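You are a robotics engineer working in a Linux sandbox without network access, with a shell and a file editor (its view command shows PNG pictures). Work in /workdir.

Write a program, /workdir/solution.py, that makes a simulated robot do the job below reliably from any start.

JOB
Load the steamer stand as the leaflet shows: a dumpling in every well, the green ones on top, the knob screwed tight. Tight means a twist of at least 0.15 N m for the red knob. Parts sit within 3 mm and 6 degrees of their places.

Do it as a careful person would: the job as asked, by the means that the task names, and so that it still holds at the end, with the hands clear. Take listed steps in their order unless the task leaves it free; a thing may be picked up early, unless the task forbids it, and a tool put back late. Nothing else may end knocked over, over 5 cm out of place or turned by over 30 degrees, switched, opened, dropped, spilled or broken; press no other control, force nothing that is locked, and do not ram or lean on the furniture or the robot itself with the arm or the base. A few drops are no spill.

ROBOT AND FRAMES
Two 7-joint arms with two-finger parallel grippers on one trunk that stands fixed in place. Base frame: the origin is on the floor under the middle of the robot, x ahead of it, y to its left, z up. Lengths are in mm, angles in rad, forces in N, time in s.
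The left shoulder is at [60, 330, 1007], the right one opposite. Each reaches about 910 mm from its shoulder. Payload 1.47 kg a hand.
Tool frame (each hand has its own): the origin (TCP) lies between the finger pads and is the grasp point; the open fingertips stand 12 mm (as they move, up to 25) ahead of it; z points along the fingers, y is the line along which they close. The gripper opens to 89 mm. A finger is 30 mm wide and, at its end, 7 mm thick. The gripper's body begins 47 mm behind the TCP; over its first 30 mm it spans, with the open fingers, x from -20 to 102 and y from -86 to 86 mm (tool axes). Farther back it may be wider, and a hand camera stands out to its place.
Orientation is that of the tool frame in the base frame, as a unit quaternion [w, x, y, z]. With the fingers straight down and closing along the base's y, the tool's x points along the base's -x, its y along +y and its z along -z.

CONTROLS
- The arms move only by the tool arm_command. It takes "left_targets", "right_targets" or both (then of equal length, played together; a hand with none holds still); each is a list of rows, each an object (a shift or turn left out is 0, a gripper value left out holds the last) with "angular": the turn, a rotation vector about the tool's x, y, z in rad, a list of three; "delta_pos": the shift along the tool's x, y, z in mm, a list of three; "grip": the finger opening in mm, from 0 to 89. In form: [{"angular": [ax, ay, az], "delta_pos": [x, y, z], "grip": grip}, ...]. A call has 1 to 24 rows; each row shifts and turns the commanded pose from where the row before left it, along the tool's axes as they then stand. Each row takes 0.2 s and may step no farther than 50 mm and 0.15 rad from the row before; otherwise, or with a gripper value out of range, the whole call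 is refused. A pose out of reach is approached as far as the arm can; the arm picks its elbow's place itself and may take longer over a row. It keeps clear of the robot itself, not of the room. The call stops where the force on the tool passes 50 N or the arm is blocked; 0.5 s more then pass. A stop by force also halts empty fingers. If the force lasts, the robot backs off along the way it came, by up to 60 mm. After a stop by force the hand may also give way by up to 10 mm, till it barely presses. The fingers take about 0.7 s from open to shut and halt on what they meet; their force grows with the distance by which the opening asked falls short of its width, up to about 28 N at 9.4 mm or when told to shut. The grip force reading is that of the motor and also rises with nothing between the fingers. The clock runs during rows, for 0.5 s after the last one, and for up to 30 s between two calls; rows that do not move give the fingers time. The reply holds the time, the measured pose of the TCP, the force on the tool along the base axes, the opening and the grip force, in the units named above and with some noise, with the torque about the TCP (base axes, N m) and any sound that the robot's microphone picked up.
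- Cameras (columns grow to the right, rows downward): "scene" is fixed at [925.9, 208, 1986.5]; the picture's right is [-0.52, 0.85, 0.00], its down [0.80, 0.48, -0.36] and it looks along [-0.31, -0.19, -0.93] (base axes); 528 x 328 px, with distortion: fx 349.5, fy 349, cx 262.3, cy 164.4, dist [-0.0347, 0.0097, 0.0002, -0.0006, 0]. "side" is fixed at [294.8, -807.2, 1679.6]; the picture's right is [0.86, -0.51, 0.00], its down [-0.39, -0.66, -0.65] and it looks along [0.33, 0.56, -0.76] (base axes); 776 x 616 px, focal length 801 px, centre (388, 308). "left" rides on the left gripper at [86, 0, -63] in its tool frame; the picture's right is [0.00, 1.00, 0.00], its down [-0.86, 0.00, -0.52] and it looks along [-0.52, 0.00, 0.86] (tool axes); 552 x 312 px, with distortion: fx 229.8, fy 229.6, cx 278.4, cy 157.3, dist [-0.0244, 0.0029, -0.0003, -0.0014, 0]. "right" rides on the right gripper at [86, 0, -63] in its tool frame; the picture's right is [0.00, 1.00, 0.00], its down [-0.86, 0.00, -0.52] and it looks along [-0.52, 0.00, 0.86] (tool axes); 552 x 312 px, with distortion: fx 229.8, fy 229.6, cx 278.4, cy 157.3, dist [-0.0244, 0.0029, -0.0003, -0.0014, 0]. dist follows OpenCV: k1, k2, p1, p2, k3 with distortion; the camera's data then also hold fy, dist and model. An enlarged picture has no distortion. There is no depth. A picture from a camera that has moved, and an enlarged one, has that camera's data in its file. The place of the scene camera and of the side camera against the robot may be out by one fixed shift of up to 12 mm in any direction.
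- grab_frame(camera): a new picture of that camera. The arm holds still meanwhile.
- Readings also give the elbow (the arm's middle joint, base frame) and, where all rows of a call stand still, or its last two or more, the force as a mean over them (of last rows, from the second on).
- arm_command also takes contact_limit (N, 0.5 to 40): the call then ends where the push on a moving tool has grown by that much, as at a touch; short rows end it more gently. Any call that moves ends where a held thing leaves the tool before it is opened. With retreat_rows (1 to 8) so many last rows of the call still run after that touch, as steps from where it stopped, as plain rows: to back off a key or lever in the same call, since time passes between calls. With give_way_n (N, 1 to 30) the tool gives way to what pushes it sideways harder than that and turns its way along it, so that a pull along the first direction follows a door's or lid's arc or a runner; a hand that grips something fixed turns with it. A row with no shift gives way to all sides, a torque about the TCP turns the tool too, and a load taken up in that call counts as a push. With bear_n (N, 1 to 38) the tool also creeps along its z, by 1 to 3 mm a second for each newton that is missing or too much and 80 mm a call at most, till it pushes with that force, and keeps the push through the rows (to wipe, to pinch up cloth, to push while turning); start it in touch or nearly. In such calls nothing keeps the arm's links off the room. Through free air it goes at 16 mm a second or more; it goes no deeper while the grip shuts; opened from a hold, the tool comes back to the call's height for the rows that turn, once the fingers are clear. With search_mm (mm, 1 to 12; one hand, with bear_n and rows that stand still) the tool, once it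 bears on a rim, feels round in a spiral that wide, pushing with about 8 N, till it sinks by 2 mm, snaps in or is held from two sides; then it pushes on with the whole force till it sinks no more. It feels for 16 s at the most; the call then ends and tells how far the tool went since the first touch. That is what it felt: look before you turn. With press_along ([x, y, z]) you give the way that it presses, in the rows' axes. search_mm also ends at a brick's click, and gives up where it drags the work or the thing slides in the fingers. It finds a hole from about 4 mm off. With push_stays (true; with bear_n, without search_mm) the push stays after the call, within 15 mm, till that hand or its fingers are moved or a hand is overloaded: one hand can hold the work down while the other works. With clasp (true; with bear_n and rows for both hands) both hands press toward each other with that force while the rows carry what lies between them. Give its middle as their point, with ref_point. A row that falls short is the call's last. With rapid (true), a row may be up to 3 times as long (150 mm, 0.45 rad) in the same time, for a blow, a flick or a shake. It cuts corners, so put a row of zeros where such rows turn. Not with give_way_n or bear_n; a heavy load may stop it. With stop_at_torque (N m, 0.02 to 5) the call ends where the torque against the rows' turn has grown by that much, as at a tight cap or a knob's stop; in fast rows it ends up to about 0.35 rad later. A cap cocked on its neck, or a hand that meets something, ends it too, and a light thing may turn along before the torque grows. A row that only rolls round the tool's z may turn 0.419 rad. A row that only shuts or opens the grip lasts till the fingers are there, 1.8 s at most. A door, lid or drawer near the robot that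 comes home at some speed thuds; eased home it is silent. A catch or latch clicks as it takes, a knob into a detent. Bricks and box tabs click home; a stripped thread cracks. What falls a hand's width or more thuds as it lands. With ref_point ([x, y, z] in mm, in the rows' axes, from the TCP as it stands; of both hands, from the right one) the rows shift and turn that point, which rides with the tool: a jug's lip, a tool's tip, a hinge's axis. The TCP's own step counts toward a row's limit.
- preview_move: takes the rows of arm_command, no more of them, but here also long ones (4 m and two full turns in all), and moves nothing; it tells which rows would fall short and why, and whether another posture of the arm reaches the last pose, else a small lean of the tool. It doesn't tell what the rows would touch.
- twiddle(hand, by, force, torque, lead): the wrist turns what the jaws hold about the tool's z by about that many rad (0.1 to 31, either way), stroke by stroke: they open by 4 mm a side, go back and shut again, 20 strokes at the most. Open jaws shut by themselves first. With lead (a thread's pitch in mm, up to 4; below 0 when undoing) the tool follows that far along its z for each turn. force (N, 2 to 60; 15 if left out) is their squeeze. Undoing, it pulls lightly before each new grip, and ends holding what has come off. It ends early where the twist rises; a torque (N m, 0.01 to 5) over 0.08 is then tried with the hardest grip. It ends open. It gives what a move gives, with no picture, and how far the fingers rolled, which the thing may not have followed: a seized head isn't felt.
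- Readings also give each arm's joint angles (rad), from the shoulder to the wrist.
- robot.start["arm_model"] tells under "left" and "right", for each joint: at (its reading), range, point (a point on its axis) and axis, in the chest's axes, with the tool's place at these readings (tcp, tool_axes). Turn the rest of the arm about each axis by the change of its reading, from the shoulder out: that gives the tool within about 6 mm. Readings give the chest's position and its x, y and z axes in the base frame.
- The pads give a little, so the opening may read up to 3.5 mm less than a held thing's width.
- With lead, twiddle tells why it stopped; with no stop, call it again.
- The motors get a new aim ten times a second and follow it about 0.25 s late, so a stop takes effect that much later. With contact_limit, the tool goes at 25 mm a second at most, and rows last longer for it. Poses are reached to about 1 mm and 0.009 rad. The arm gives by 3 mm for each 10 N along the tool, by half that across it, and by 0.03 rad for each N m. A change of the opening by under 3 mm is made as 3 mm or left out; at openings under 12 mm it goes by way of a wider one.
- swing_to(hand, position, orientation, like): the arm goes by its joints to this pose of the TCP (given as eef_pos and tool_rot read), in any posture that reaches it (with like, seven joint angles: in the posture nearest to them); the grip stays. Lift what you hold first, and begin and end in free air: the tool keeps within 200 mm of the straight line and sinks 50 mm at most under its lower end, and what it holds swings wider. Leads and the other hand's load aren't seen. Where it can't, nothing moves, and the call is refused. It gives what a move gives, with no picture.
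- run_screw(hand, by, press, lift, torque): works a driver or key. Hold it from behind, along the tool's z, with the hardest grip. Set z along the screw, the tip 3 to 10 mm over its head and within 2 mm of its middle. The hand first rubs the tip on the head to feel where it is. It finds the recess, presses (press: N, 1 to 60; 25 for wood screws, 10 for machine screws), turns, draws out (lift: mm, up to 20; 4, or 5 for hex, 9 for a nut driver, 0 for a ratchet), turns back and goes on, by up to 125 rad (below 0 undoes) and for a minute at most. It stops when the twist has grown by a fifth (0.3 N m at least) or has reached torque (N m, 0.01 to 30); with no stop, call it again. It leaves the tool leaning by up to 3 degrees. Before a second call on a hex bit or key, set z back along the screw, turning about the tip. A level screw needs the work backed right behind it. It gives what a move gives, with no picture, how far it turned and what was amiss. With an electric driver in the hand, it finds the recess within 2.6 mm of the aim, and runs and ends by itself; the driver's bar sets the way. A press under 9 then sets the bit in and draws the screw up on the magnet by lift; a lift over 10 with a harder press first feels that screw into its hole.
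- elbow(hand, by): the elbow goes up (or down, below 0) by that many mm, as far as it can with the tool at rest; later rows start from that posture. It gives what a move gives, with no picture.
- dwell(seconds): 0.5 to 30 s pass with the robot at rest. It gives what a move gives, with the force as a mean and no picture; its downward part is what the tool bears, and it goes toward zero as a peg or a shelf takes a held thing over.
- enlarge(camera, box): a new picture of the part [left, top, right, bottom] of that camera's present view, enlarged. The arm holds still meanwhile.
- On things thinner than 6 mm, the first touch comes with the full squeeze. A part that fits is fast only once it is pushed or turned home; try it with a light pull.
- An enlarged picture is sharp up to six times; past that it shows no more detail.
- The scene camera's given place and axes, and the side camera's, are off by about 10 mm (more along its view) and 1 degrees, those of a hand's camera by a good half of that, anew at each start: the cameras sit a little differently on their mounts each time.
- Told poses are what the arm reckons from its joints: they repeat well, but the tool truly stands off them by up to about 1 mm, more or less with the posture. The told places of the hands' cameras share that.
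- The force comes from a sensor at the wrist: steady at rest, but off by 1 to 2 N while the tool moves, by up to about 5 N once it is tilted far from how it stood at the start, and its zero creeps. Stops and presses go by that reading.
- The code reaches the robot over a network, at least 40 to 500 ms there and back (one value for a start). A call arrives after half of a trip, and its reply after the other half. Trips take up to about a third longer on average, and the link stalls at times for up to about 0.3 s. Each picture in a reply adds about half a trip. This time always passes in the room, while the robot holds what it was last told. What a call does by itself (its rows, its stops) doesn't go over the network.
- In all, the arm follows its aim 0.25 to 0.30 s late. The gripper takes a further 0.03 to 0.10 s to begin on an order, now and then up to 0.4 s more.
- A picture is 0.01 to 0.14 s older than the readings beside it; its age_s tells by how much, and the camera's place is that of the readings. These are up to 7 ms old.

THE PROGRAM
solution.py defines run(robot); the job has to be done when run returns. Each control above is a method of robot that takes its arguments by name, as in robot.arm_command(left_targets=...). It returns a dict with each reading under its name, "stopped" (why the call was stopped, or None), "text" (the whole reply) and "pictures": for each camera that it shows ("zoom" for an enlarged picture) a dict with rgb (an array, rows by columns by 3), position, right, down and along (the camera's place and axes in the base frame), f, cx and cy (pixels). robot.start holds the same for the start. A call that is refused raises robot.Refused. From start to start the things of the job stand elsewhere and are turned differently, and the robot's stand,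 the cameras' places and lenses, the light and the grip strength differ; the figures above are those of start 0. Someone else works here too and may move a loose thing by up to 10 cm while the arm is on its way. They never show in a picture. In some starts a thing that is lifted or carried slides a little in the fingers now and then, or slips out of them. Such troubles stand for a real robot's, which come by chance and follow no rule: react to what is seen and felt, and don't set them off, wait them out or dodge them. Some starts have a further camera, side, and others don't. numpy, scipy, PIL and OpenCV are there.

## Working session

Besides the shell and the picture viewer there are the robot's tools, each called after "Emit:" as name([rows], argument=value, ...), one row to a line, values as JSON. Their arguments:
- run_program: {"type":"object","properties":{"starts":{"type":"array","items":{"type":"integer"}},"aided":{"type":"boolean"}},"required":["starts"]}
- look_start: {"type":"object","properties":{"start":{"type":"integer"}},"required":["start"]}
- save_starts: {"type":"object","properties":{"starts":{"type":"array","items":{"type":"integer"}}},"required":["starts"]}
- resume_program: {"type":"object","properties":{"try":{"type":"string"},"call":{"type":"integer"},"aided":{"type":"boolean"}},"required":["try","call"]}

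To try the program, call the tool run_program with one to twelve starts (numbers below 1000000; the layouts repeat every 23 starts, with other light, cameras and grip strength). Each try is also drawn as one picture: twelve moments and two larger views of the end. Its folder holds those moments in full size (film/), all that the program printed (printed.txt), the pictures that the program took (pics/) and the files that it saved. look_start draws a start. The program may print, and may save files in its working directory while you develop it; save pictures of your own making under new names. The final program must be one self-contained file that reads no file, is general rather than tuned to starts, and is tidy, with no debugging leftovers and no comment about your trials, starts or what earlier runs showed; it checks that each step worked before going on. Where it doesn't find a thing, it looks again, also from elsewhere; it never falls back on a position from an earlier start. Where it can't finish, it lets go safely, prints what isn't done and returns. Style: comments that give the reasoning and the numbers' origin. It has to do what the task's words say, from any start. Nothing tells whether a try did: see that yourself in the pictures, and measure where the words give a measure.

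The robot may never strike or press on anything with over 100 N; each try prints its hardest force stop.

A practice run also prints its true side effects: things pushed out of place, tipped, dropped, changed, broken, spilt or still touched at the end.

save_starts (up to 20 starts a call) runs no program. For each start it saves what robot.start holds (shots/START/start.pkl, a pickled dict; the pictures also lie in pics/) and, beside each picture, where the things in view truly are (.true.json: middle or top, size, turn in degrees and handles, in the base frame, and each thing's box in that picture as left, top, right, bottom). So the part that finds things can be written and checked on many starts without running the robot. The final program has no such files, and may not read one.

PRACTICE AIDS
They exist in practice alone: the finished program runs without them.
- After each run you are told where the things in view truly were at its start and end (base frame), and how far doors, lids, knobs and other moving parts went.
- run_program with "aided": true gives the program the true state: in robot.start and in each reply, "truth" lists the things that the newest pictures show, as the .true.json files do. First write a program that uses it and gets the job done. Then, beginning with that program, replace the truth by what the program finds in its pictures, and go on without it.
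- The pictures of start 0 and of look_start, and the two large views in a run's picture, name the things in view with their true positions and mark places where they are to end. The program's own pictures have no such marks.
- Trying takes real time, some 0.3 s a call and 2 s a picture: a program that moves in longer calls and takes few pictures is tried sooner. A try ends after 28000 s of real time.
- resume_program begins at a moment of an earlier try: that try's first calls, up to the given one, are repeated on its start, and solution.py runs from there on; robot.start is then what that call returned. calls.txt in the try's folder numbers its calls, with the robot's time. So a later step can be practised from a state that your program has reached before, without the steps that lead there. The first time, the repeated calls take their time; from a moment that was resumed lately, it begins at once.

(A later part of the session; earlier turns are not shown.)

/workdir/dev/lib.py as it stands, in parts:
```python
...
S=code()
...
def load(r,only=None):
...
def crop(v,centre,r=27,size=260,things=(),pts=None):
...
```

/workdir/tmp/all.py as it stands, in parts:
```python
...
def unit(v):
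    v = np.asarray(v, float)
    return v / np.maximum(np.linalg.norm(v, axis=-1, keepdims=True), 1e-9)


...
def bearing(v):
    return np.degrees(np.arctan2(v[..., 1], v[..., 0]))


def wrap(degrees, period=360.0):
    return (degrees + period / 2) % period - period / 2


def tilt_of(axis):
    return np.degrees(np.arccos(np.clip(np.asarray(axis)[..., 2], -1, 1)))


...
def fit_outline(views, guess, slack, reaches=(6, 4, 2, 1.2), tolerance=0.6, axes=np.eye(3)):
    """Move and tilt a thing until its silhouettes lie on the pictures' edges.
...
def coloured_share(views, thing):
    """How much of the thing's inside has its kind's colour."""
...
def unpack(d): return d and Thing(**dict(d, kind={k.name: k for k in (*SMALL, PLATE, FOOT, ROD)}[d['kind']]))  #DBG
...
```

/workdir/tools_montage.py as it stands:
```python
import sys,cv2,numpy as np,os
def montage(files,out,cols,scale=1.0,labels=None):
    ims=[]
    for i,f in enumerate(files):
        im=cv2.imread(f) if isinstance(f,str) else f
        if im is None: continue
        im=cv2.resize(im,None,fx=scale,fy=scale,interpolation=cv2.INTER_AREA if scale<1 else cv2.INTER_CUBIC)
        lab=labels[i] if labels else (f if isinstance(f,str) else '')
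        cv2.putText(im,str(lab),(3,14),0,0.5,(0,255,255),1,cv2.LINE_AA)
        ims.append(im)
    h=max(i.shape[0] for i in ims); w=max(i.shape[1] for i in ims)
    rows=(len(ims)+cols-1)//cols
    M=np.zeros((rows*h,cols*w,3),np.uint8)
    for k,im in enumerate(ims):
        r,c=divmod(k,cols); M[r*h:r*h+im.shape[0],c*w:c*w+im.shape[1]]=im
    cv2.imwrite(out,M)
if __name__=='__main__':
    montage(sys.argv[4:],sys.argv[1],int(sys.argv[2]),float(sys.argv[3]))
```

```bash
cd /workdir && cat src/e_scene.py; cat dev/fits.py; sed -n 140,200p runs/036_start96/dbg.txt | grep -v "poses\|settle" | cut -c1-200
```

```text
# ----------------------------------------------------------------------------------------------
# What lies where
# ----------------------------------------------------------------------------------------------
SMALL = (WHEAT, GREEN, SHORT, LONG, KNOB)


def colour_mask(view, colour):
    return colour(*np.moveaxis(view.tone, -1, 0))


def thick_spots(mask, least, apart):
    """Pixel places (column, row) and radii of the largest circles that fit a mask, `apart` from each other."""
    depth = cv2.distanceTransform(np.pad(mask, 1).astype(np.uint8), cv2.DIST_L2, 5)[1:-1, 1:-1]
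    spots = []
    while depth.max() >= least:
        _, radius, _, place = cv2.minMaxLoc(depth)
        spots.append((np.array(place, float), radius))
        cv2.circle(depth, place, round(max(apart, 1.4 * radius)), 0, -1)
    return spots


def blobs(view, kind, scale, nearer):
    """Pixels at which a part of this kind may be, at this scale or up to so many times nearer."""
    mask = colour_mask(view, kind.colour) & (view.covered < 0.5)
    if kind is WHEAT:
        mask &= view.contrast < 0.10 + 0.15 / scale
    mask = cv2.morphologyEx(mask.astype(np.uint8), cv2.MORPH_OPEN, disc(scale))
    # Highlights and bores leave holes.
    mask = ndimage.binary_fill_holes(cv2.morphologyEx(mask, cv2.MORPH_CLOSE, disc((0 if kind is WHEAT else 3) * scale)))
    if kind in (WHEAT, GREEN):
        return [uv for uv, radius in thick_spots(mask, 9 * scale, 26 * scale) if radius < 24 * scale * nearer]
    count, _, stats, centres = cv2.connectedComponentsWithStats(mask.astype(np.uint8))
    return [centres[i] for i in range(1, count) if 130 < stats[i, 4] / scale ** 2 < 1600 * nearer ** 2]


def best_pose(views, kind, point, floors, enough):
    """The pose that explains the pictures best, of a part near `point` that rests at one of these heights."""
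    def each(thing, slack):      # views from different postures disagree by a millimetre, so each may shift it
        fits = [fit_outline([view], thing, slack, (2, 1.2)) for view in views]
        return replace(thing, match=np.mean([fit.match for fit in fits]))

    def resting(frame, floor):
        guess = Thing(kind, point * [1, 1, 0], frame)
        return replace(guess, centre=guess.centre + UP * (floor - guess.bottom()))

    upright = max((each(fit_outline(views, resting(np.eye(3), floor), (10, 10, 0.1, 0.1), (9, 6, 4, 2)), (1, 1, 0.3, 0.1))
                   for floor in floors), key=lambda fit: fit.match)
    upright.frame = np.eye(3)
    if upright.match > enough:
        return upright
    starts = ([(90, yaw) for yaw in range(0, 180, 45)] if kind in (SHORT, LONG) else
              [(90, yaw) for yaw in range(0, 360, 45)] + [(180, 0)] if kind is KNOB else
              [(tilt, yaw) for tilt in (30, 71, 159) for yaw in range(0, 360, 90)])
    fits = [fit_outline(views, resting(turn(heading(yaw), tilt), min(floors)), (10, 10, 3, 30), (9, 6, 4, 2, 1.2))
            for tilt, yaw in starts]
    fits = [each(fit_outline(views, fit, (10, 10, 3, 30), (2, 1.2)), (1, 1, 1, 0.1))
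            for fit in sorted(fits, key=lambda fit: -fit.match)[:4]]
    best = max(fits, key=lambda fit: fit.match)
    if len(views) > 1: dbg('     poses', round(upright.match, 2), [(round(float(f.match), 2), round(tilt_of(f.axis)), round(bearing(f.axis)), round(float(f.bottom()), 1)) for f in fits])  #DBG
    return best if best.match > upright.match + 0.05 and tilt_of(best.axis) > 10 else upright


def dumpling_pose(views, guess):
    """A dumpling's pose from its silhouettes, and by how much that matches better than any quite other one."""
    rises = np.linspace(1, -1, 3000)       # axes 4 degrees apart on a golden spiral, the first upright
    axes = heading(137.508 * np.arange(len(rises))) * np.sqrt(1 - rises ** 2)[:, None] + np.outer(rises, UP)
    sightings = []
    for view in views:
        sight = unit(guess.centre - view.C)
        near = fit_outline([view], guess, (10, 10, 0.5, 0.1), (12, 8, 4), axes=swing(sight))
        near.centre = weigh_axes(view, near.centre, guess.axis[None])[1][0]
        matches, centres = weigh_axes(view, near.centre, axes)
        if matches.max() > 0.6 and coloured_share([view], near) > 0.25:
            sightings.append((matches, centres, np.eye(3) - np.outer(sight, sight)))
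    if not sightings:
        return replace(guess, match=0.0), 0.0
    matches = np.mean([matches for matches, _, _ in sightings], 0)
    # Other things being equal, it lies on one of the three sides that bear it on level ground.
    marks = matches + 0.05 * np.exp(-np.square((tilt_of(axes)[:, None] - [0, 71, 159]) / 8)).max(1)
    best = 0 if marks[0] > marks.max() - 0.03 or tilt_of(axes[marks.argmax()]) < 12 else marks.argmax()
    centre = np.linalg.solve(sum(across for _, _, across in sightings) + 0.02 * np.eye(3),
                             sum(across @ centres[best] for _, centres, across in sightings) + 0.02 * guess.centre)
    fit = replace(guess, centre=centre, frame=swing(axes[best]), match=matches[best])
    return fit, (marks[best] - marks[axes @ axes[best] < 0.8].max()) * (len(sightings) > 1)


class Table:
    """The board's outline and the furniture round it, worked out from views from above."""

    HALF = np.array([124.0, 500.0])      # half the board's size
    CELL = 2.5
    GRID = np.stack(np.meshgrid(np.arange(300, 1000, CELL), np.arange(-850, 850, CELL), indexing="ij"), -1)

    def chart(self, views, colour, z):
        """For each cell of the plane at this height, the share of the views that show this colour there."""
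        points = np.dstack([self.GRID, np.full(self.GRID.shape[:2], z)])
        votes, seen = np.zeros((2, *points.shape[:2]))
        for view in views:
            uv = view.project(points)
            shown = view.shows(uv)
            seen += shown
            votes += shown * sample(colour_mask(view, colour).astype(np.float32), uv)
        return votes / np.maximum(seen, 1)

    def discs(self, views, kind, floor, hints=()):
        """Steel discs of this kind's size that rest at this height, each with the views that show it.

        A loaded plate shows little steel, so the places in `hints` are tried in any case."""
        steel = (self.chart(views, is_steel, floor + kind.height) > 0.4).astype(np.uint8)
        steel = ndimage.binary_fill_holes(cv2.morphologyEx(steel, cv2.MORPH_CLOSE, disc(2)))
        found = []
        spots = thick_spots(steel, 40 / self.CELL, 100 / self.CELL)
        for place in [self.GRID[int(row), int(column)] for (column, row), _ in spots] + list(hints):
            guess = standing(kind, place, floor)
            near = [view for view in views if view.holds(view.project(guess.centre), -30)]
            found.append((fit_outline(near, guess, (30, 30, 0.3, 2), (20, 14, 8, 4, 2), 1.5), near))
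        return sorted(found, key=lambda pair: -pair[0].match)

    def find_plates(self, views):
        """The plates that lie on the table: discs with vents."""
        plates = [max((fit_vents(near, replace(rim, frame=rim.frame @ turn(UP, yaw)), (10, 10, 4, 6, 20))
                       for yaw in range(0, 90, 15)), key=lambda fit: fit.match)
                  for rim, near in self.discs(views, PLATE, BOARD_Z)]
        return [replace(plate, sure=True) for plate in plates if plate.match >= 14 and plate.centre[2] < BOARD_Z + 25]

    def find_board(self, views):
        """The board is wood with cloth beyond its far edge and its ends.  (The floor before it looks like wood.)"""
        evidence = (self.chart(views, is_wood, BOARD_Z) - self.chart(views, is_cloth, BOARD_Z)).astype(np.float32)
        offsets = np.moveaxis(np.mgrid[-80:81, -220:221], 0, -1) * self.CELL
        best = -np.inf
        for angle in np.arange(-5, 5.1, 0.5):
            axes = turn(UP, angle)[:2, :2]
            across, along = np.moveaxis(offsets @ axes, -1, 0)
            inside = np.minimum(self.HALF[0] - across, self.HALF[1] - abs(along))
            template = (np.clip(inside / 2, -1, 1) * (abs(inside) < 25) + 0.1 * (inside > 25)) * (across > -self.HALF[0])
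            _, score, _, (column, row) = cv2.minMaxLoc(cv2.filter2D(evidence, -1, template, borderType=cv2.BORDER_CONSTANT))
            if score > best:
                best, self.middle, self.axes = score, self.GRID[row, column], axes

    def inset(self, points):
        """How far points lie inside the board's outline; below 0 if outside."""
        return np.minimum(*np.moveaxis(self.HALF - abs((points[..., :2] - self.middle) @ self.axes), -1, 0))

    def before(self, points):
        """How far points lie before the board's near edge, where the table ends too."""
        return -self.HALF[0] - (points[..., :2] - self.middle) @ self.axes[:, 0]

    def floor(self, points, margin=0.0):
        return np.where(self.inset(points) > -margin, BOARD_Z, CLOTH_Z)

    def is_open(self, view, point):
        """Whether a point lies on the board or amid bare cloth, not on furniture or beyond the table."""
        around = view.project(point * [1, 1, 0] + UP * CLOTH_Z + ring(30, 24))
        around = around[view.shows(around)]
        return self.inset(point) > -5 or self.before(point) < 10 and is_cloth(*sample(view.tone, around).T).sum() > 0.3 * len(around)

    def floors(self, point):
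        """What a part at this place may rest on: near the board's edge, either."""
        return sorted({float(self.floor(point, -20)), float(self.floor(point, 20))})

    def find_parts(self, views, tier=None):
        """The small parts on the board, on the cloth and on the stand's top plate, the surest first."""
        sightings = []
        for view in views:
            scale = float(view.scale(view.at_height(view.centre, BOARD_Z + 10)))
            for kind in SMALL:
                for uv in blobs(view, kind, scale, 1.6 if tier else 1.0):
                    floors = self.floors(view.at_height(uv, BOARD_Z + 12))
                    if tier:
                        off = [np.linalg.norm((view.at_height(uv, z) - tier.centre)[:2])
                               for z in np.linspace(tier.centre[2] + 10, BOARD_Z + 50, 4)]
                        if off[0] < PLATE.radius - 8:
                            floors = [tier.place(WELLS[0])[2]]
                        elif min(off) < PLATE.radius - 8:      # a glimpse of a lower tier
                            continue
                    point = view.at_height(uv, floors[-1] + kind.height * (0.5 if kind in (WHEAT, GREEN) else 0.7))
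                    if view.holds(uv, 11 * scale) and (floors[0] > BOARD_Z or self.is_open(view, point)):
                        thing = best_pose([view], kind, point, floors, 0.72)
                        share = coloured_share([view], thing)
                        LOG.append(('cand', kind.name, thing.centre, thing.axis, thing.match, share, view.n))  #DBG
                        if thing.match > 0.55 and share > 0.45:
                            sightings.append(thing)
        found = []
        for thing in sorted(sightings, key=lambda thing: -thing.match):
            if all(np.linalg.norm((thing.centre - other.centre)[:2]) > 18 for other in found):
                same = [s for s in sightings if s.kind is thing.kind and np.linalg.norm(s.centre - thing.centre) < 16]
                chances = sum(view.holds(view.project(thing.centre), 20 * view.scale(thing.centre)) for view in views)
                found.append(replace(thing, match=thing.match - 0.12 * max(chances - len(same), 0)))
        return sorted(found, key=lambda thing: -thing.match)

    def ceiling(self, points):
        """Views from above say little of heights, so these are bounded by what was measured of the furniture:
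        the cup and the rolling board are low, the bowls behind them 115 mm high, the leaflet leans back by 30 degrees."""
        across, along = np.moveaxis((points[..., :2] - self.middle) @ self.axes, -1, 0)
        beyond = across - self.HALF[0] - 36
        return CLOTH_Z + np.maximum(np.where((beyond > 0) & (along > -330), 126, 48), 1.75 * beyond)

    def find_furniture(self, views, things):
        """Points on all beside the board that no line of sight to bare cloth, or to a part, has cleared."""
        masks = []
        for view in views:
            scale = float(view.scale(view.at_height(view.centre, BOARD_Z)))
            pixels = np.dstack(np.meshgrid(*map(np.arange, view.size)))
            other = (~colour_mask(view, is_cloth) & (self.inset(view.at_height(pixels, BOARD_Z)) < -5)).astype(np.uint8)
            for thing in (t for t in things if self.inset(t.centre) < t.kind.radius + 20):
                hull = cv2.convexHull(view.project(thing.place(thing.kind.shell * 1.1)).astype(np.int32))
                own = cv2.fillConvexPoly(np.zeros_like(other), hull, 1)
                if own.any():       # furniture may stand before a part of it
                    shown = cv2.dilate(own & colour_mask(view, thing.kind.colour), disc(2 * scale))
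                    other[(own > 0) & ndimage.binary_fill_holes(shown)] = 0
            # Shadows leave slivers only.  Those go, and the corners of larger things stay.
            other &= cv2.dilate(cv2.erode(other, disc(5 * scale)), disc(7 * scale))
            count, labels, stats, _ = cv2.connectedComponentsWithStats(other)
            white = np.bincount(labels.ravel(), (colour_mask(view, is_steel) | colour_mask(view, is_wheat)).ravel())
            flour = (stats[:, 4] < 2500 * scale ** 2) & (white > 0.6 * stats[:, 4])
            other[flour[labels]] = 0
            masks.append(cv2.morphologyEx(other, cv2.MORPH_CLOSE, disc(4 * scale)))
        points = []
        for step, low, high in (4, 0, 48), (10, 40, 250):       # finely where the fingers go
            cells = np.moveaxis(np.mgrid[350:1050:step, -800:800:step, low + step / 2:high:step], 0, -1) + UP * CLOTH_Z
            solid = (self.inset(cells) < -6) & (self.before(cells) < 0) & (cells[..., 2] < self.ceiling(cells))
            for view, mask in zip(views, masks):
                uv = view.project(cells[solid])
                solid[solid.copy()] = ~view.shows(uv) | (sample(mask, uv) > 0)
            points.append(cells[solid & ~ndimage.binary_erosion(solid, border_value=1)])
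        edge = np.concatenate([np.linspace(a, b, 200) for a, b in zip([(-1, -1), (-1, 1), (1, 1), (1, -1)],
                                                                     [(-1, 1), (1, 1), (1, -1), (-1, -1)])])
        self.furniture = np.concatenate(points)
        self.rim = np.c_[self.middle + (edge * self.HALF) @ self.axes.T, np.full(len(edge), BOARD_Z - 3)]


def measure_tint(camera, views):
    """The board's tone tells a camera's cast and exposure.

    Board and cloth are the commonest pair of hues that differ by 0.24 in red and 0.12 in blue, under any cast."""
    tones = np.concatenate([view.raw_tone[::4, ::4].reshape(-1, 3) for view in views])
    edges = np.arange(-1.5, 1.5, 0.02)
    counts = ndimage.gaussian_filter(np.histogram2d(tones[:, 0], tones[:, 1], [edges, edges])[0], (1.5, 3))
    pairs = counts * np.roll(counts, (12, -6), (0, 1))
    hue = edges[list(np.unravel_index(pairs.argmax(), pairs.shape))] + 0.01
    camera.tint = np.median(tones[(abs(tones[:, :2] - hue) < (0.13, 0.25)).all(1)], 0)
    for view in views:
        view.__dict__.pop("tone", None)


"usage: fits.py run what [from] [count] : draws logged fits"
from lib import *
r=sys.argv[1]; what=sys.argv[2].split(','); a=int(sys.argv[3]) if len(sys.argv)>3 else 0; n=int(sys.argv[4]) if len(sys.argv)>4 else 12
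K={k.name:k for k in (*S.SMALL,S.PLATE,S.FOOT,S.ROD)}
L=pickle.load(open(rundir(r)+'/log.pkl','rb')); F=[e for e in L if e[0]=='fit' and (e[1] in what or 'all' in what)][a:][:n]
V,_=load(r,{i for e in F for i in e[2]}); ims=[]; lab=[]
for e in F:
    t=S.Thing(K[e[3]['kind']],e[3]['centre'],e[3]['frame'])
    for i in e[2]:
        v=V[i]; im=draw(bgr(v),v,t)
        if t.kind is S.PLATE:
            for p in v.project(t.place(S.VENTS.reshape(-1,3))): cv2.circle(im,tuple((p*16).round().astype(int)),16,(0,0,255),-1,cv2.LINE_AA,4)
        im=cv2.resize(im,(400,228),interpolation=cv2.INTER_AREA)
        ims.append(im); lab.append(f"{i} {e[1]} {e[3]['match']:.2f}")
montage(ims,'tmp/m1.png',4,1,lab)
  grip 34.6 3.0 err [-0.17 -0.28 -0.1 ]
  vents 45.0 11
  held [-4.67 -0.07 20.71] moved [-0.79 -0.07  0.79] turn [0.89 0.45 0.16] 0.79 34.6 <[-0.14 -0.24 -0.91] 0 167.0>
  well [648.62  10.72 852.91] [-0.12  0.12] 11
  lowered [ 0.49 -0.25  0.79] [ 0.3 -0.4  0.8]
  placed [0.61 0.48 0.  ] 0.81 <[0.22 0.2  0.41] 0 167.0>
12 wheat dumpling right [ 695. -478.  773.] tilt 159 pitch 159 [ 7.   0.  19.4] ('aside', array([585., -85., 784.]), 159) mark -9.1 clock 662.6 plan 0.9
  hover [0.19 1.3  0.  ] 0.27 <[-0.16  2.   -0.62] 159 16.0>
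!!! Step 12: a wheat dumpling is not where it was.
survey [680.32  41.13 775.  ] 26 [('wheat', [0.59, 0.62, 0.26]), ('green', [1.0, 0.76, 0.95, 0.78]), ('short', [0.94, 0.65]), ('long ', [0.8]), ('knob', [0.93]), ('plate', [77.0])]
     lead 0.0 74 106 0.0
     lead 0.0 74 106 0.0
     lead 0.0 74 106 0.0
     lead 0.0 74 106 0.0
  inspect wheat dumpling [ 637.87 -260.1   788.28] tilt 74 106 match 0.0 0.23 
!!! Step 12: a wheat dumpling is not where it was.
survey [680.23  40.93 775.  ] 26 [('wheat', [0.59, 0.31, 0.32]), ('green', [1.0, 0.95, 0.78, 0.76]), ('short', [0.94, 0.65]), ('long ', [0.8]), ('knob', [0.93]), ('plate', [77.0])]
     lead 0.0 162 38 0.84
     lead 0.3 155 68 0.84
  inspect wheat dumpling [ 694.76 -478.03  773.41] tilt 155 68 match 0.84 0.87 <[-0.24  0.97 -0.59] 159 16.0>
12 wheat dumpling right [ 695. -478.  773.] tilt 155 pitch 159 [ 7.   0.  19.4] ('aside', array([585., -85., 784.]), 155) mark -9.1 clock 931.5 plan 20.8
  hover [0.38 2.85 0.  ] 0.21 <[ 0.14  3.83 -0.59] 159 16.0>
!!! Step 12: a wheat dumpling is not where it was.
survey [680.36  41.01 775.  ] 26 [('wheat', [0.34, 0.2]), ('green', [1.0, 0.78, 0.79, 0.76]), ('short', [0.94]), ('long ', [0.8]), ('knob', [0.93]), ('plate', [77.0])]
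     lead 0.0 155 68 0.83
     lead 0.23 155 68 0.77
  inspect wheat dumpling [ 694.55 -477.98  773.41] tilt 155 68 match 0.77 0.78 <[-0.45  1.02 -0.59] 159 16.0>
12 wheat dumpling right [ 695. -478.  773.] tilt 155 pitch -159 [-7.   0.  19.4] ('aside', array([585., -85., 784.]), 155) mark -9.2 clock 1061.3 plan 16.7
  hover [-0.27  0.92  0.  ] 0.87 <[-0.71  1.94 -0.59] 159 16.0>
  grip 32.3 20.9 err [-0.06 -0.4  -0.49]
  held [ 0.79  0.04 24.13] moved [6.6  0.04 3.29] turn [ 0.48 -3.01 -0.19] 0.51 34.6 <[-0.49 -0.02 -3.52] 169 68.0>
  lowered [ 0.18 -0.23  0.02] [ 0.1 -0.3  0.2]
     lead 0.0 157 23 0.9
     lead 0.22 161 18 0.83
  inspect wheat dumpling [581.22 -88.54 783.28] tilt 161 18 match 0.83 0.92 <[ 0.22 -0.54  0.28] 159 70.0>
12 wheat dumpling right [581. -89. 783.] tilt 161 pitch -135 [ 0.   0.  20.4] ('aside', array([585., -85., 789.]), 71) mark -7.7 clock 1113.3 plan 11.8
  hover [2.7  0.89 0.  ] 0.88 <[2.92 0.35 0.28] 159 70.0>
  grip 34.0 9.0 err [-0.7  -0.42 -0.2 ]
  held [ 1.32  0.01 21.11] moved [-0.67  0.01 -0.24] turn [ 0.09 -1.19 -0.09] 0.23 34.3 <[-0.55 -0.87  0.06] 158 65.0>
!!! Step 12: the fingers missed the wheat dumpling.
survey [680.2   40.56 775.  ] 20 [('wheat', [1.0, 0.11]), ('green', [0.99, 1.0, 0.95, 0.76]), ('short', [0.94, 0.56]), ('long ', [0.8]), ('knob', [0.93]), ('plate', [77.0])]
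12 wheat dumpling right [584. -88. 783.] tilt 161 pitch -135 [ 0.   0.  20.4] ('aside', array([585., -85., 789.]), 71) mark -9.6 clock 1198.5 plan 0.7
  hover [ 3.37 -0.28  0.  ] 0.52 <[3.29 0.08 0.28] 159 66.0>
  grip 33.7 2.2 err [ 0.43 -0.02 -0.02]
  held [ 2.82 -0.02 21.93] moved [ 1.74 -0.02 -0.05] turn [ 0.91  0.67 -0.92] 0.56 33.7 <[-0.48  0.02  5.44] 87 102.0>
   !! right stopped in row 8 (right hand): the force on the tool changed by as much as was asked; the commanded pose now l [] [564.8 -84.6 799.2] [-0.4  0.2  0.2]
  lowered [-0.35 -0.38  1.18] [-0.7  0.1  2. ]
     lead 0.0 71 0 0.0
     lead 0.0 71 0 0.0
     lead 0.0 71 0 0.0
     lead 0.0 71 0 0.0
  inspect wheat dumpling [585.   -85.   788.58] tilt 71 0 match 0.0 0.37 
!!! Step 12: a wheat dumpling is not where it was.
survey [680.21  40.68 775.  ] 20 [('wheat', [0.8, 0.32, 0.44, 0.31, 0.2]), ('green', [0.99, 1.0, 0.94, 0.75]), ('short', [0.94]), ('long ', [0.8]), ('knob', [0.93]), ('plate', [77.0])]
     lead 0.0 0 0 0.92
```

```bash
cd /workdir && cat > dev/h3.py <<'E'
"hover fits of tumbled dumplings: error against truth"
from lib import *
import re
ims=[];lab=[]
for d in sorted(glob.glob('runs/03[3-9]_*')):
    if not os.path.exists(d+'/log.pkl'): continue
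    L=pickle.load(open(d+'/log.pkl','rb'))
    F=[]
    for i,e in enumerate(L):
        if e[0]=='fit' and e[1]=='hover' and 'dumpling' in e[3]['kind'] and S.tilt_of(e[3]['frame'][:,2])>15:
            T=next((x[1] for x in L[i::-1] if x[0]=='truth'),None)
            b=min(T,key=lambda b:np.linalg.norm(e[3]['centre']-b['centre']))
            F.append((e,b if np.linalg.norm(e[3]['centre']-b['centre'])<15 else None))
    if not F: continue
    V,_=load(d,{e[2][0] for e,_ in F})
    for e,b in F:
        t=S.unpack(e[3]); v=V[e[2][0]]
        err=None if b is None else (t.centre-b['centre']).round(1)
        print(d,v.n,round(t.match,2),'tilt',round(S.tilt_of(t.axis)),round(S.bearing(t.axis)),'err',err, 'sight slant',round(180-S.tilt_of(S.unit(t.centre-v.C))),round(S.bearing(t.centre-v.C)))
        if '036_start96' in d or '036_start21' in d: ims.append(crop(v,t.centre,32,330,[(t,(0,255,255))])); lab.append(f'{d[-7:]} {v.n} {t.match:.2f}')
montage(ims,'tmp/m1.png',4,1,lab)
E
python3 dev/h3.py
```

```text
runs/033_start0 112 0.88 tilt 43 -24 err [ 1.1 -1.8  1.2] sight slant 21 156
runs/033_start0 120 0.81 tilt 28 -89 err None sight slant 12 -121
runs/033_start13 124 0.84 tilt 71 -89 err [ 0.2 -1.7 -0.6] sight slant 1 -83
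runs/033_start19 92 0.88 tilt 25 1 err [1.5 1.2 0.1] sight slant 38 38
runs/033_start19 100 0.82 tilt 28 -89 err [ 1.3 -0.   0.4] sight slant 11 -114
runs/033_start19 193 0.83 tilt 71 -89 err None sight slant 1 -38
runs/033_start21 162 0.83 tilt 35 -5 err [ 0.6  0.4 -0.1] sight slant 16 178
runs/033_start21 432 0.72 tilt 73 161 err [-4.3  1.6  2.5] sight slant 5 -33
runs/033_start21 436 0.88 tilt 158 96 err [ 0.5  0.6 -0.5] sight slant 42 -98
runs/033_start21 440 0.82 tilt 70 33 err [1.6 1.2 0.6] sight slant 57 -153
runs/033_start21 450 0.85 tilt 159 31 err [ 0.8 -0.2  0.4] sight slant 12 34
runs/033_start3 96 0.74 tilt 69 -92 err [ 0.5 -1.2 -0.4] sight slant 2 -81
runs/033_start4 85 0.92 tilt 71 -89 err [-0.4 -0.4 -0.6] sight slant 0 106
runs/033_start4 93 0.49 tilt 159 63 err [-0.6  1.7 -0.6] sight slant 24 82
runs/033_start4 97 0.85 tilt 157 161 err [-0.3  1.1  0.4] sight slant 4 167
runs/033_start4 101 0.84 tilt 69 -40 err [-0.2  0.5  0.7] sight slant 2 121
runs/033_start5 96 0.5 tilt 154 133 err [-0.3  1.1 -0.3] sight slant 31 116
runs/033_start5 100 0.82 tilt 155 -175 err [-0.4  0.6  0.7] sight slant 8 -176
runs/033_start5 104 0.93 tilt 71 41 err [-0.3  0.8  0.7] sight slant 8 -134
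runs/034_start0 112 0.85 tilt 43 -24 err [ 1.4 -1.8  1.2] sight slant 21 156
runs/034_start0 120 0.82 tilt 28 -89 err None sight slant 11 -117
runs/034_start11 145 0.84 tilt 30 4 err None sight slant 20 -179
runs/034_start11 154 0.9 tilt 33 -86 err None sight slant 9 -84
runs/034_start2 81 0.56 tilt 159 -54 err [-1.9 -1.5  1.4] sight slant 19 80
runs/034_start2 126 0.75 tilt 158 -94 err [ 0.3 -0.5  0.6] sight slant 11 -19
runs/034_start2 130 0.9 tilt 70 -72 err [-0.1 -1.3  0.6] sight slant 20 88
runs/034_start21 92 0.85 tilt 38 -2 err [1.1 0.2 0. ] sight slant 15 173
runs/034_start21 100 0.82 tilt 155 100 err [ 0.   1.3 -0.4] sight slant 49 -78
runs/034_start21 104 0.85 tilt 72 101 err [-0.3  1.2  0.6] sight slant 38 -73
runs/034_start21 108 0.56 tilt 160 51 err [ 0.4  1.7 -4. ] sight slant 45 -79
runs/034_start21 112 0.85 tilt 71 -77 err [-0.1 -0.8  0.6] sight slant 4 81
runs/034_start21 206 0.74 tilt 156 120 err None sight slant 62 -41
runs/034_start3 96 0.64 tilt 71 -97 err [ 0.2 -1.3 -0.4] sight slant 2 -87
runs/034_start4 84 0.88 tilt 69 -92 err [-0.2 -0.6 -0.4] sight slant 2 -81
runs/034_start4 92 0.42 tilt 159 63 err [-1.2  1.9 -0.6] sight slant 24 82
runs/034_start4 96 0.85 tilt 157 161 err [-0.4  0.3  0.4] sight slant 5 171
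runs/034_start4 100 0.86 tilt 71 -44 err [ 0.3 -0.1  0.6] sight slant 3 130
runs/034_start6 189 0.82 tilt 161 18 err [-0.3  0.6  0.3] sight slant 32 -55
runs/034_start6 193 0.78 tilt 158 148 err [-2.   0.6  0.5] sight slant 55 -32
runs/034_start6 201 0.65 tilt 73 128 err [0.3 0.1 1.3] sight slant 9 -54
runs/035_start101 90 0.3 tilt 158 96 err [-0.4  2.6 -0.5] sight slant 28 95
runs/035_start101 125 0.83 tilt 158 96 err [-0.6  1.3 -0.5] sight slant 45 -82
runs/035_start101 129 0.9 tilt 71 41 err [0.6 1.1 0.7] sight slant 8 -136
runs/035_start101 164 0.88 tilt 38 -87 err None sight slant 4 -69
runs/035_start104 117 0.88 tilt 25 1 err [ 1.2 -0.2  0.1] sight slant 32 -54
runs/035_start104 125 0.83 tilt 69 -92 err [-0.2 -1.2 -0.4] sight slant 3 -67
runs/035_start104 161 0.81 tilt 31 -93 err None sight slant 9 -85
runs/035_start106 86 0.83 tilt 32 -1 err [ 0.2 -0.6 -0.3] sight slant 22 -178
runs/035_start107 91 0.83 tilt 33 -86 err [-0.  -1.1 -0.4] sight slant 10 -70
runs/035_start108 84 0.81 tilt 25 1 err [ 0.9 -0.1  0.1] sight slant 38 -36
runs/035_start108 92 0.79 tilt 28 -4 err [-0.7  1.3  0.4] sight slant 18 174
runs/035_start113 90 0.83 tilt 35 -5 err [ 1.   0.6 -0.1] sight slant 18 177
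runs/035_start113 98 0.81 tilt 158 96 err [ 0.1  2.2 -0.5] sight slant 54 -83
runs/035_start113 102 0.88 tilt 70 105 err [-0.5  1.8  0.6] sight slant 40 -71
runs/035_start93 125 0.89 tilt 32 -1 err [ 0.7  0.3 -0.3] sight slant 27 -21
runs/035_start93 164 0.86 tilt 162 38 err [ 0.1 -0.3 -0.7] sight slant 8 -74
runs/035_start93 168 0.75 tilt 70 105 err [0.3 1.  0.6] sight slant 24 107
runs/036_start100 124 0.81 tilt 27 9 err None sight slant 35 -49
runs/036_start110 53 0.78 tilt 160 103 err [ 0.3  2.8 -0.6] sight slant 55 -77
runs/036_start110 100 0.8 tilt 72 48 err [-0.2 -0.6  0.4] sight slant 23 46
runs/036_start110 108 0.79 tilt 34 7 err [1.  0.9 0.8] sight slant 17 173
runs/036_start110 210 0.73 tilt 31 -93 err [-0.9  0.2  0.6] sight slant 48 76
runs/036_start19 124 0.78 tilt 25 1 err [1.3 0.2 0.1] sight slant 22 -175
runs/036_start19 132 0.76 tilt 27 -96 err [ 1.  -0.3  0.2] sight slant 13 -125
runs/036_start19 166 0.88 tilt 162 91 err [0.6 3.5 0.3] sight slant 45 -71
runs/036_start19 170 0.73 tilt 72 88 err [0.3 1.5 0.4] sight slant 9 94
runs/036_start19 209 0.86 tilt 73 -94 err None sight slant 4 71
runs/036_start21 121 0.82 tilt 35 -5 err [ 0.5  0.2 -0.1] sight slant 16 178
runs/036_start21 130 0.86 tilt 158 96 err [ 0.2  1.3 -0.5] sight slant 52 -81
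runs/036_start21 134 0.85 tilt 70 105 err [0.  1.  0.6] sight slant 36 -69
runs/036_start7 213 0.82 tilt 155 -155 err None sight slant 7 -147
runs/036_start7 217 0.83 tilt 69 -47 err None sight slant 7 125
runs/036_start9 149 0.83 tilt 156 88 err [ 0.   0.7 -0.4] sight slant 46 -92
runs/036_start9 215 0.87 tilt 33 -86 err None sight slant 11 -87
runs/036_start96 88 0.81 tilt 74 -86 err [-0.1 -0.5 -0.7] sight slant 4 -76
runs/036_start96 96 0.27 tilt 159 63 err [-0.2  2.  -0.6] sight slant 27 84
runs/036_start96 167 0.21 tilt 155 68 err [ 0.1  3.8 -0.6] sight slant 29 86
runs/036_start96 202 0.87 tilt 155 68 err [-0.7  1.9 -0.6] sight slant 32 -71
runs/036_start96 206 0.88 tilt 161 18 err [2.9 0.4 0.3] sight slant 46 -176
runs/036_start96 234 0.52 tilt 161 18 err [3.3 0.1 0.3] sight slant 47 169
```

View /workdir/tmp/m1.png

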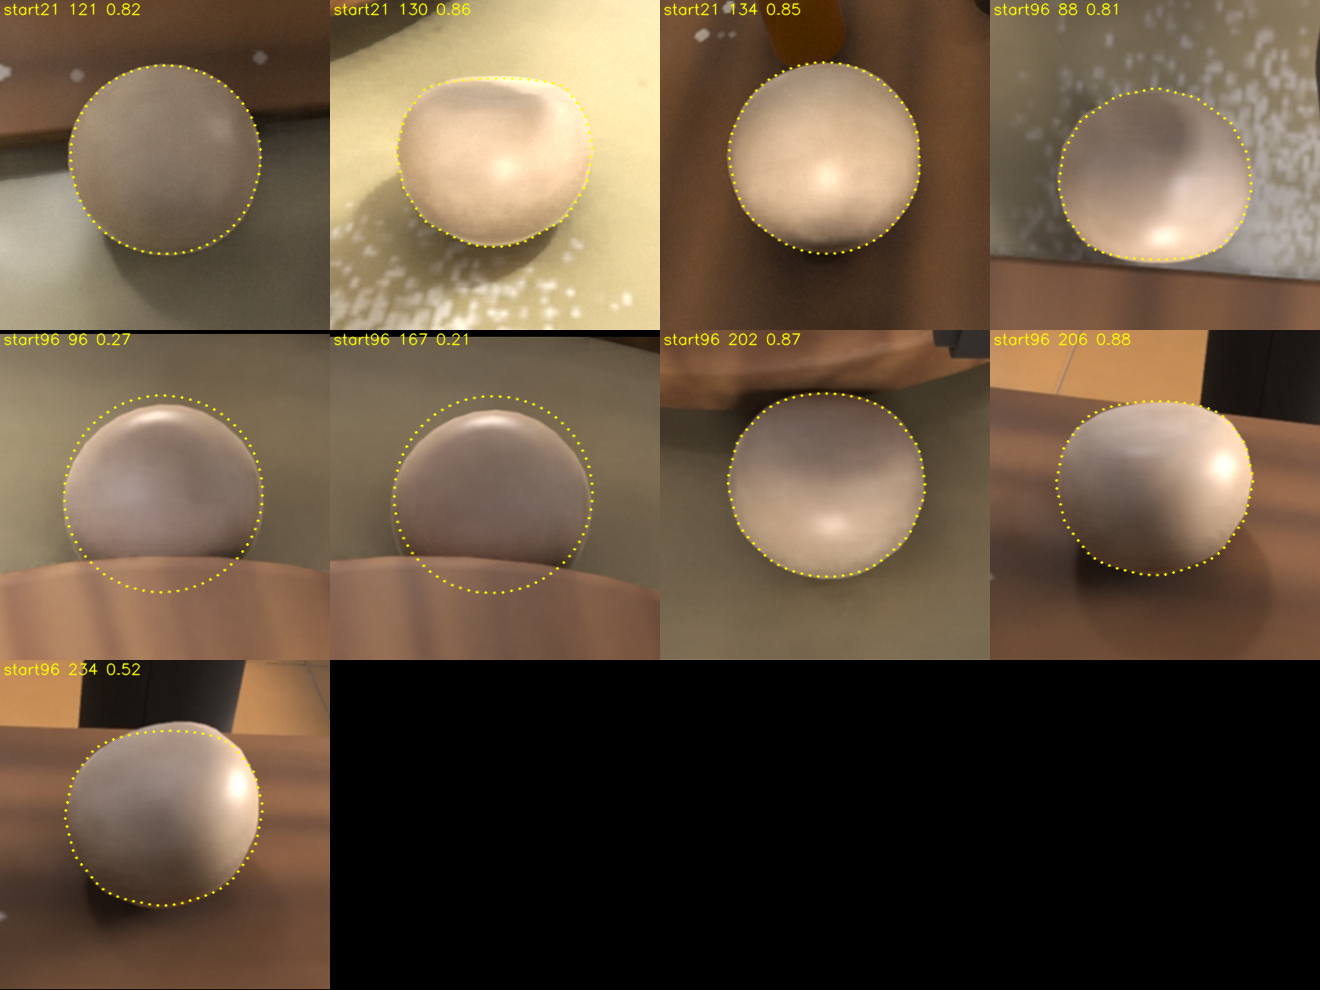

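```bash
cd /workdir && cat > dev/h4.py <<'E'
"hover fits of dumplings: traced against fitted"
from lib import *
for d in sorted(glob.glob('runs/03[4-9]_*')):
    if not os.path.exists(d+'/log.pkl'): continue
    L=pickle.load(open(d+'/log.pkl','rb'))
    F=[]
    for i,e in enumerate(L):
        if e[0]=='fit' and e[1] in('hover','placed') and 'dumpling' in e[3]['kind'] and e[3]['match']<0.62:
            T=next((x[1] for x in L[i::-1] if x[0]=='truth'),None)
            b=min(T,key=lambda b:np.linalg.norm(e[3]['centre']-b['centre']))
            F.append((e,b if np.linalg.norm(e[3]['centre']-b['centre'])<25 else None))
    if not F: continue
    V,_=load(d,{e[2][0] for e,_ in F})
    for e,b in F:
        t=S.unpack(e[3]); v=V[e[2][0]]
        f=S.fit_outline([v],t,(6,6,.3,.3))
        err=lambda t:None if b is None else (t.centre-b['centre']).round(1)
        print(d[5:],e[1],t.kind.name[:5],v.n,'traced',round(t.match,2),err(t),'fitted',round(f.match,2),err(f),round(S.coloured_share([v],f),2),'tilt',round(S.tilt_of(t.axis)))
E
python3 dev/h4.py
```

```text
034_start10 placed green 154 traced 0.56 None fitted 0.67 None 1.0 tilt 0
034_start10 placed green 171 traced 0.33 None fitted 0.66 None 1.0 tilt 0
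034_start10 placed green 191 traced 0.11 None fitted 0.39 None 0.98 tilt 0
034_start2 hover wheat 81 traced 0.56 [-1.9 -1.5  1.4] fitted 0.78 [-1.4 -1.4  1.4] 1.0 tilt 159
034_start21 hover wheat 108 traced 0.56 [ 0.4  1.7 -4. ] fitted 0.67 [ 0.   0.6 -4. ] 1.0 tilt 160
034_start4 hover wheat 92 traced 0.42 [-1.2  1.9 -0.6] fitted 0.62 [-0.9  0.9 -0.6] 0.8 tilt 159
034_start6 placed wheat 58 traced 0.61 [0.2 0.1 1. ] fitted 0.85 [-0.1  0.   1. ] 0.99 tilt 0
034_start6 hover green 206 traced 0.56 [-0.   0.   0.5] fitted 0.61 [-0.   0.1  0.5] 0.92 tilt 0
034_start6 placed green 210 traced 0.48 [-0.5  0.4 -0.5] fitted 0.71 [-0.7  1.1 -0.5] 0.94 tilt 0
035_start100 hover wheat 103 traced 0.0 None fitted 0.09 None 0.0 tilt 0
035_start101 hover wheat 90 traced 0.3 [-0.4  2.6 -0.5] fitted 0.63 [-0.7  1.1 -0.5] 0.7 tilt 158
035_start113 hover wheat 108 traced 0.62 [-0.5  1.2  0.5] fitted 0.56 [-0.8  1.1  0.5] 0.98 tilt 0
036_start110 placed wheat 70 traced 0.51 [0.3 0.1 0.5] fitted 0.86 [ 0.2 -0.3  0.5] 0.99 tilt 0
036_start19 placed wheat 60 traced 0.61 [ 0.9 -0.1  0.5] fitted 0.83 [0.3 0.  0.5] 0.98 tilt 0
036_start6 placed wheat 99 traced 0.6 [-0.7  1.   0. ] fitted 0.73 [-1.1  1.1  0. ] 0.99 tilt 0
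036_start9 placed green 222 traced 0.6 None fitted 0.91 None 1.0 tilt 0
036_start96 hover wheat 96 traced 0.27 [-0.2  2.  -0.6] fitted 0.58 [ 0.1 -0.1 -0.6] 0.73 tilt 159
036_start96 hover wheat 167 traced 0.21 [ 0.1  3.8 -0.6] fitted 0.57 [ 0.4  0.5 -0.6] 0.6 tilt 155
036_start96 hover wheat 234 traced 0.52 [3.3 0.1 0.3] fitted 0.52 [2.4 0.3 0.3] 0.77 tilt 161
```

```bash
cd /workdir && cat > dev/y1.py <<'E'
"how far the stand truly moved and turned in each try"
from lib import *
for d in sorted(glob.glob('runs/'+(sys.argv[1] if len(sys.argv)>1 else '03[4-9]')+'_*')):
    if not os.path.exists(d+'/log.pkl'): continue
    L=pickle.load(open(d+'/log.pkl','rb'))
    T=[t for e in L if e[0]=='truth' for t in e[1] if 'stand' in t['name']]
    if T: print(d[5:],T[0]['centre'],T[0]['yaw'],'->',T[-1]['centre'],T[-1]['yaw'],'turn',S.wrap(T[-1]['yaw']-T[0]['yaw']))
E
python3 dev/y1.py
```

```text
034_start0 [578.0, 40.0, 853.0] -90.0 -> [578.0, 37.0, 853.0] -91.0 turn -1.0
034_start10 [678.0, 40.0, 853.0] -90.0 -> [678.0, 40.0, 853.0] -90.0 turn 0.0
034_start11 [628.0, -10.0, 853.0] -90.0 -> [628.0, -10.0, 853.0] -91.0 turn -1.0
034_start2 [578.0, -10.0, 853.0] -90.0 -> [577.0, -10.0, 853.0] -98.0 turn -8.0
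034_start21 [678.0, 40.0, 853.0] -90.0 -> [679.0, 41.0, 853.0] -90.0 turn 0.0
034_start3 [678.0, 90.0, 853.0] -90.0 -> [678.0, 89.0, 853.0] -92.0 turn -2.0
034_start4 [678.0, 40.0, 853.0] -90.0 -> [679.0, 38.0, 853.0] -90.0 turn 0.0
034_start6 [628.0, 40.0, 853.0] -90.0 -> [628.0, 38.0, 853.0] -93.0 turn -3.0
034_start7 [628.0, 40.0, 853.0] -90.0 -> [627.0, 42.0, 853.0] -93.0 turn -3.0
034_start9 [578.0, -10.0, 853.0] -90.0 -> [578.0, -10.0, 853.0] -90.0 turn 0.0
035_start100 [628.0, -60.0, 853.0] -90.0 -> [628.0, -59.0, 853.0] -90.0 turn 0.0
035_start101 [578.0, -10.0, 853.0] -90.0 -> [578.0, -10.0, 853.0] -94.0 turn -4.0
035_start102 [678.0, 40.0, 853.0] -90.0 -> [679.0, 41.0, 853.0] -93.0 turn -3.0
035_start104 [578.0, -10.0, 853.0] -90.0 -> [580.0, -9.0, 853.0] -92.0 turn -2.0
035_start106 [628.0, -10.0, 853.0] -90.0 -> [628.0, -11.0, 853.0] -93.0 turn -3.0
035_start107 [628.0, -60.0, 853.0] -90.0 -> [628.0, -60.0, 853.0] -94.0 turn -4.0
035_start108 [628.0, -10.0, 853.0] -90.0 -> [629.0, -7.0, 853.0] -91.0 turn -1.0
035_start110 [622.0, 47.0, 853.0] -90.0 -> [622.0, 47.0, 853.0] -90.0 turn 0.0
035_start113 [678.0, 40.0, 853.0] -90.0 -> [682.0, 43.0, 853.0] -92.0 turn -2.0
035_start93 [578.0, 90.0, 853.0] -90.0 -> [578.0, 87.0, 853.0] -90.0 turn 0.0
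036_start10 [678.0, 40.0, 853.0] -90.0 -> [678.0, 41.0, 853.0] -96.0 turn -6.0
036_start100 [628.0, -60.0, 853.0] -90.0 -> [628.0, -60.0, 853.0] -90.0 turn 0.0
036_start110 [622.0, 47.0, 853.0] -90.0 -> [622.0, 48.0, 853.0] -93.0 turn -3.0
036_start19 [628.0, -10.0, 853.0] -90.0 -> [628.0, -9.0, 853.0] -91.0 turn -1.0
036_start2 [578.0, -10.0, 853.0] -90.0 -> [576.0, -10.0, 853.0] -94.0 turn -4.0
036_start21 [678.0, 40.0, 853.0] -90.0 -> [685.0, 43.0, 853.0] -98.0 turn -8.0
036_start6 [628.0, 40.0, 853.0] -90.0 -> [629.0, 39.0, 853.0] -90.0 turn 0.0
036_start7 [628.0, 40.0, 853.0] -90.0 -> [628.0, 40.0, 853.0] -95.0 turn -5.0
036_start9 [578.0, -10.0, 853.0] -90.0 -> [578.0, -9.0, 853.0] -94.0 turn -4.0
036_start96 [678.0, 40.0, 853.0] -90.0 -> [545.0, 594.0, 953.0] -36.0 turn 54.0
```

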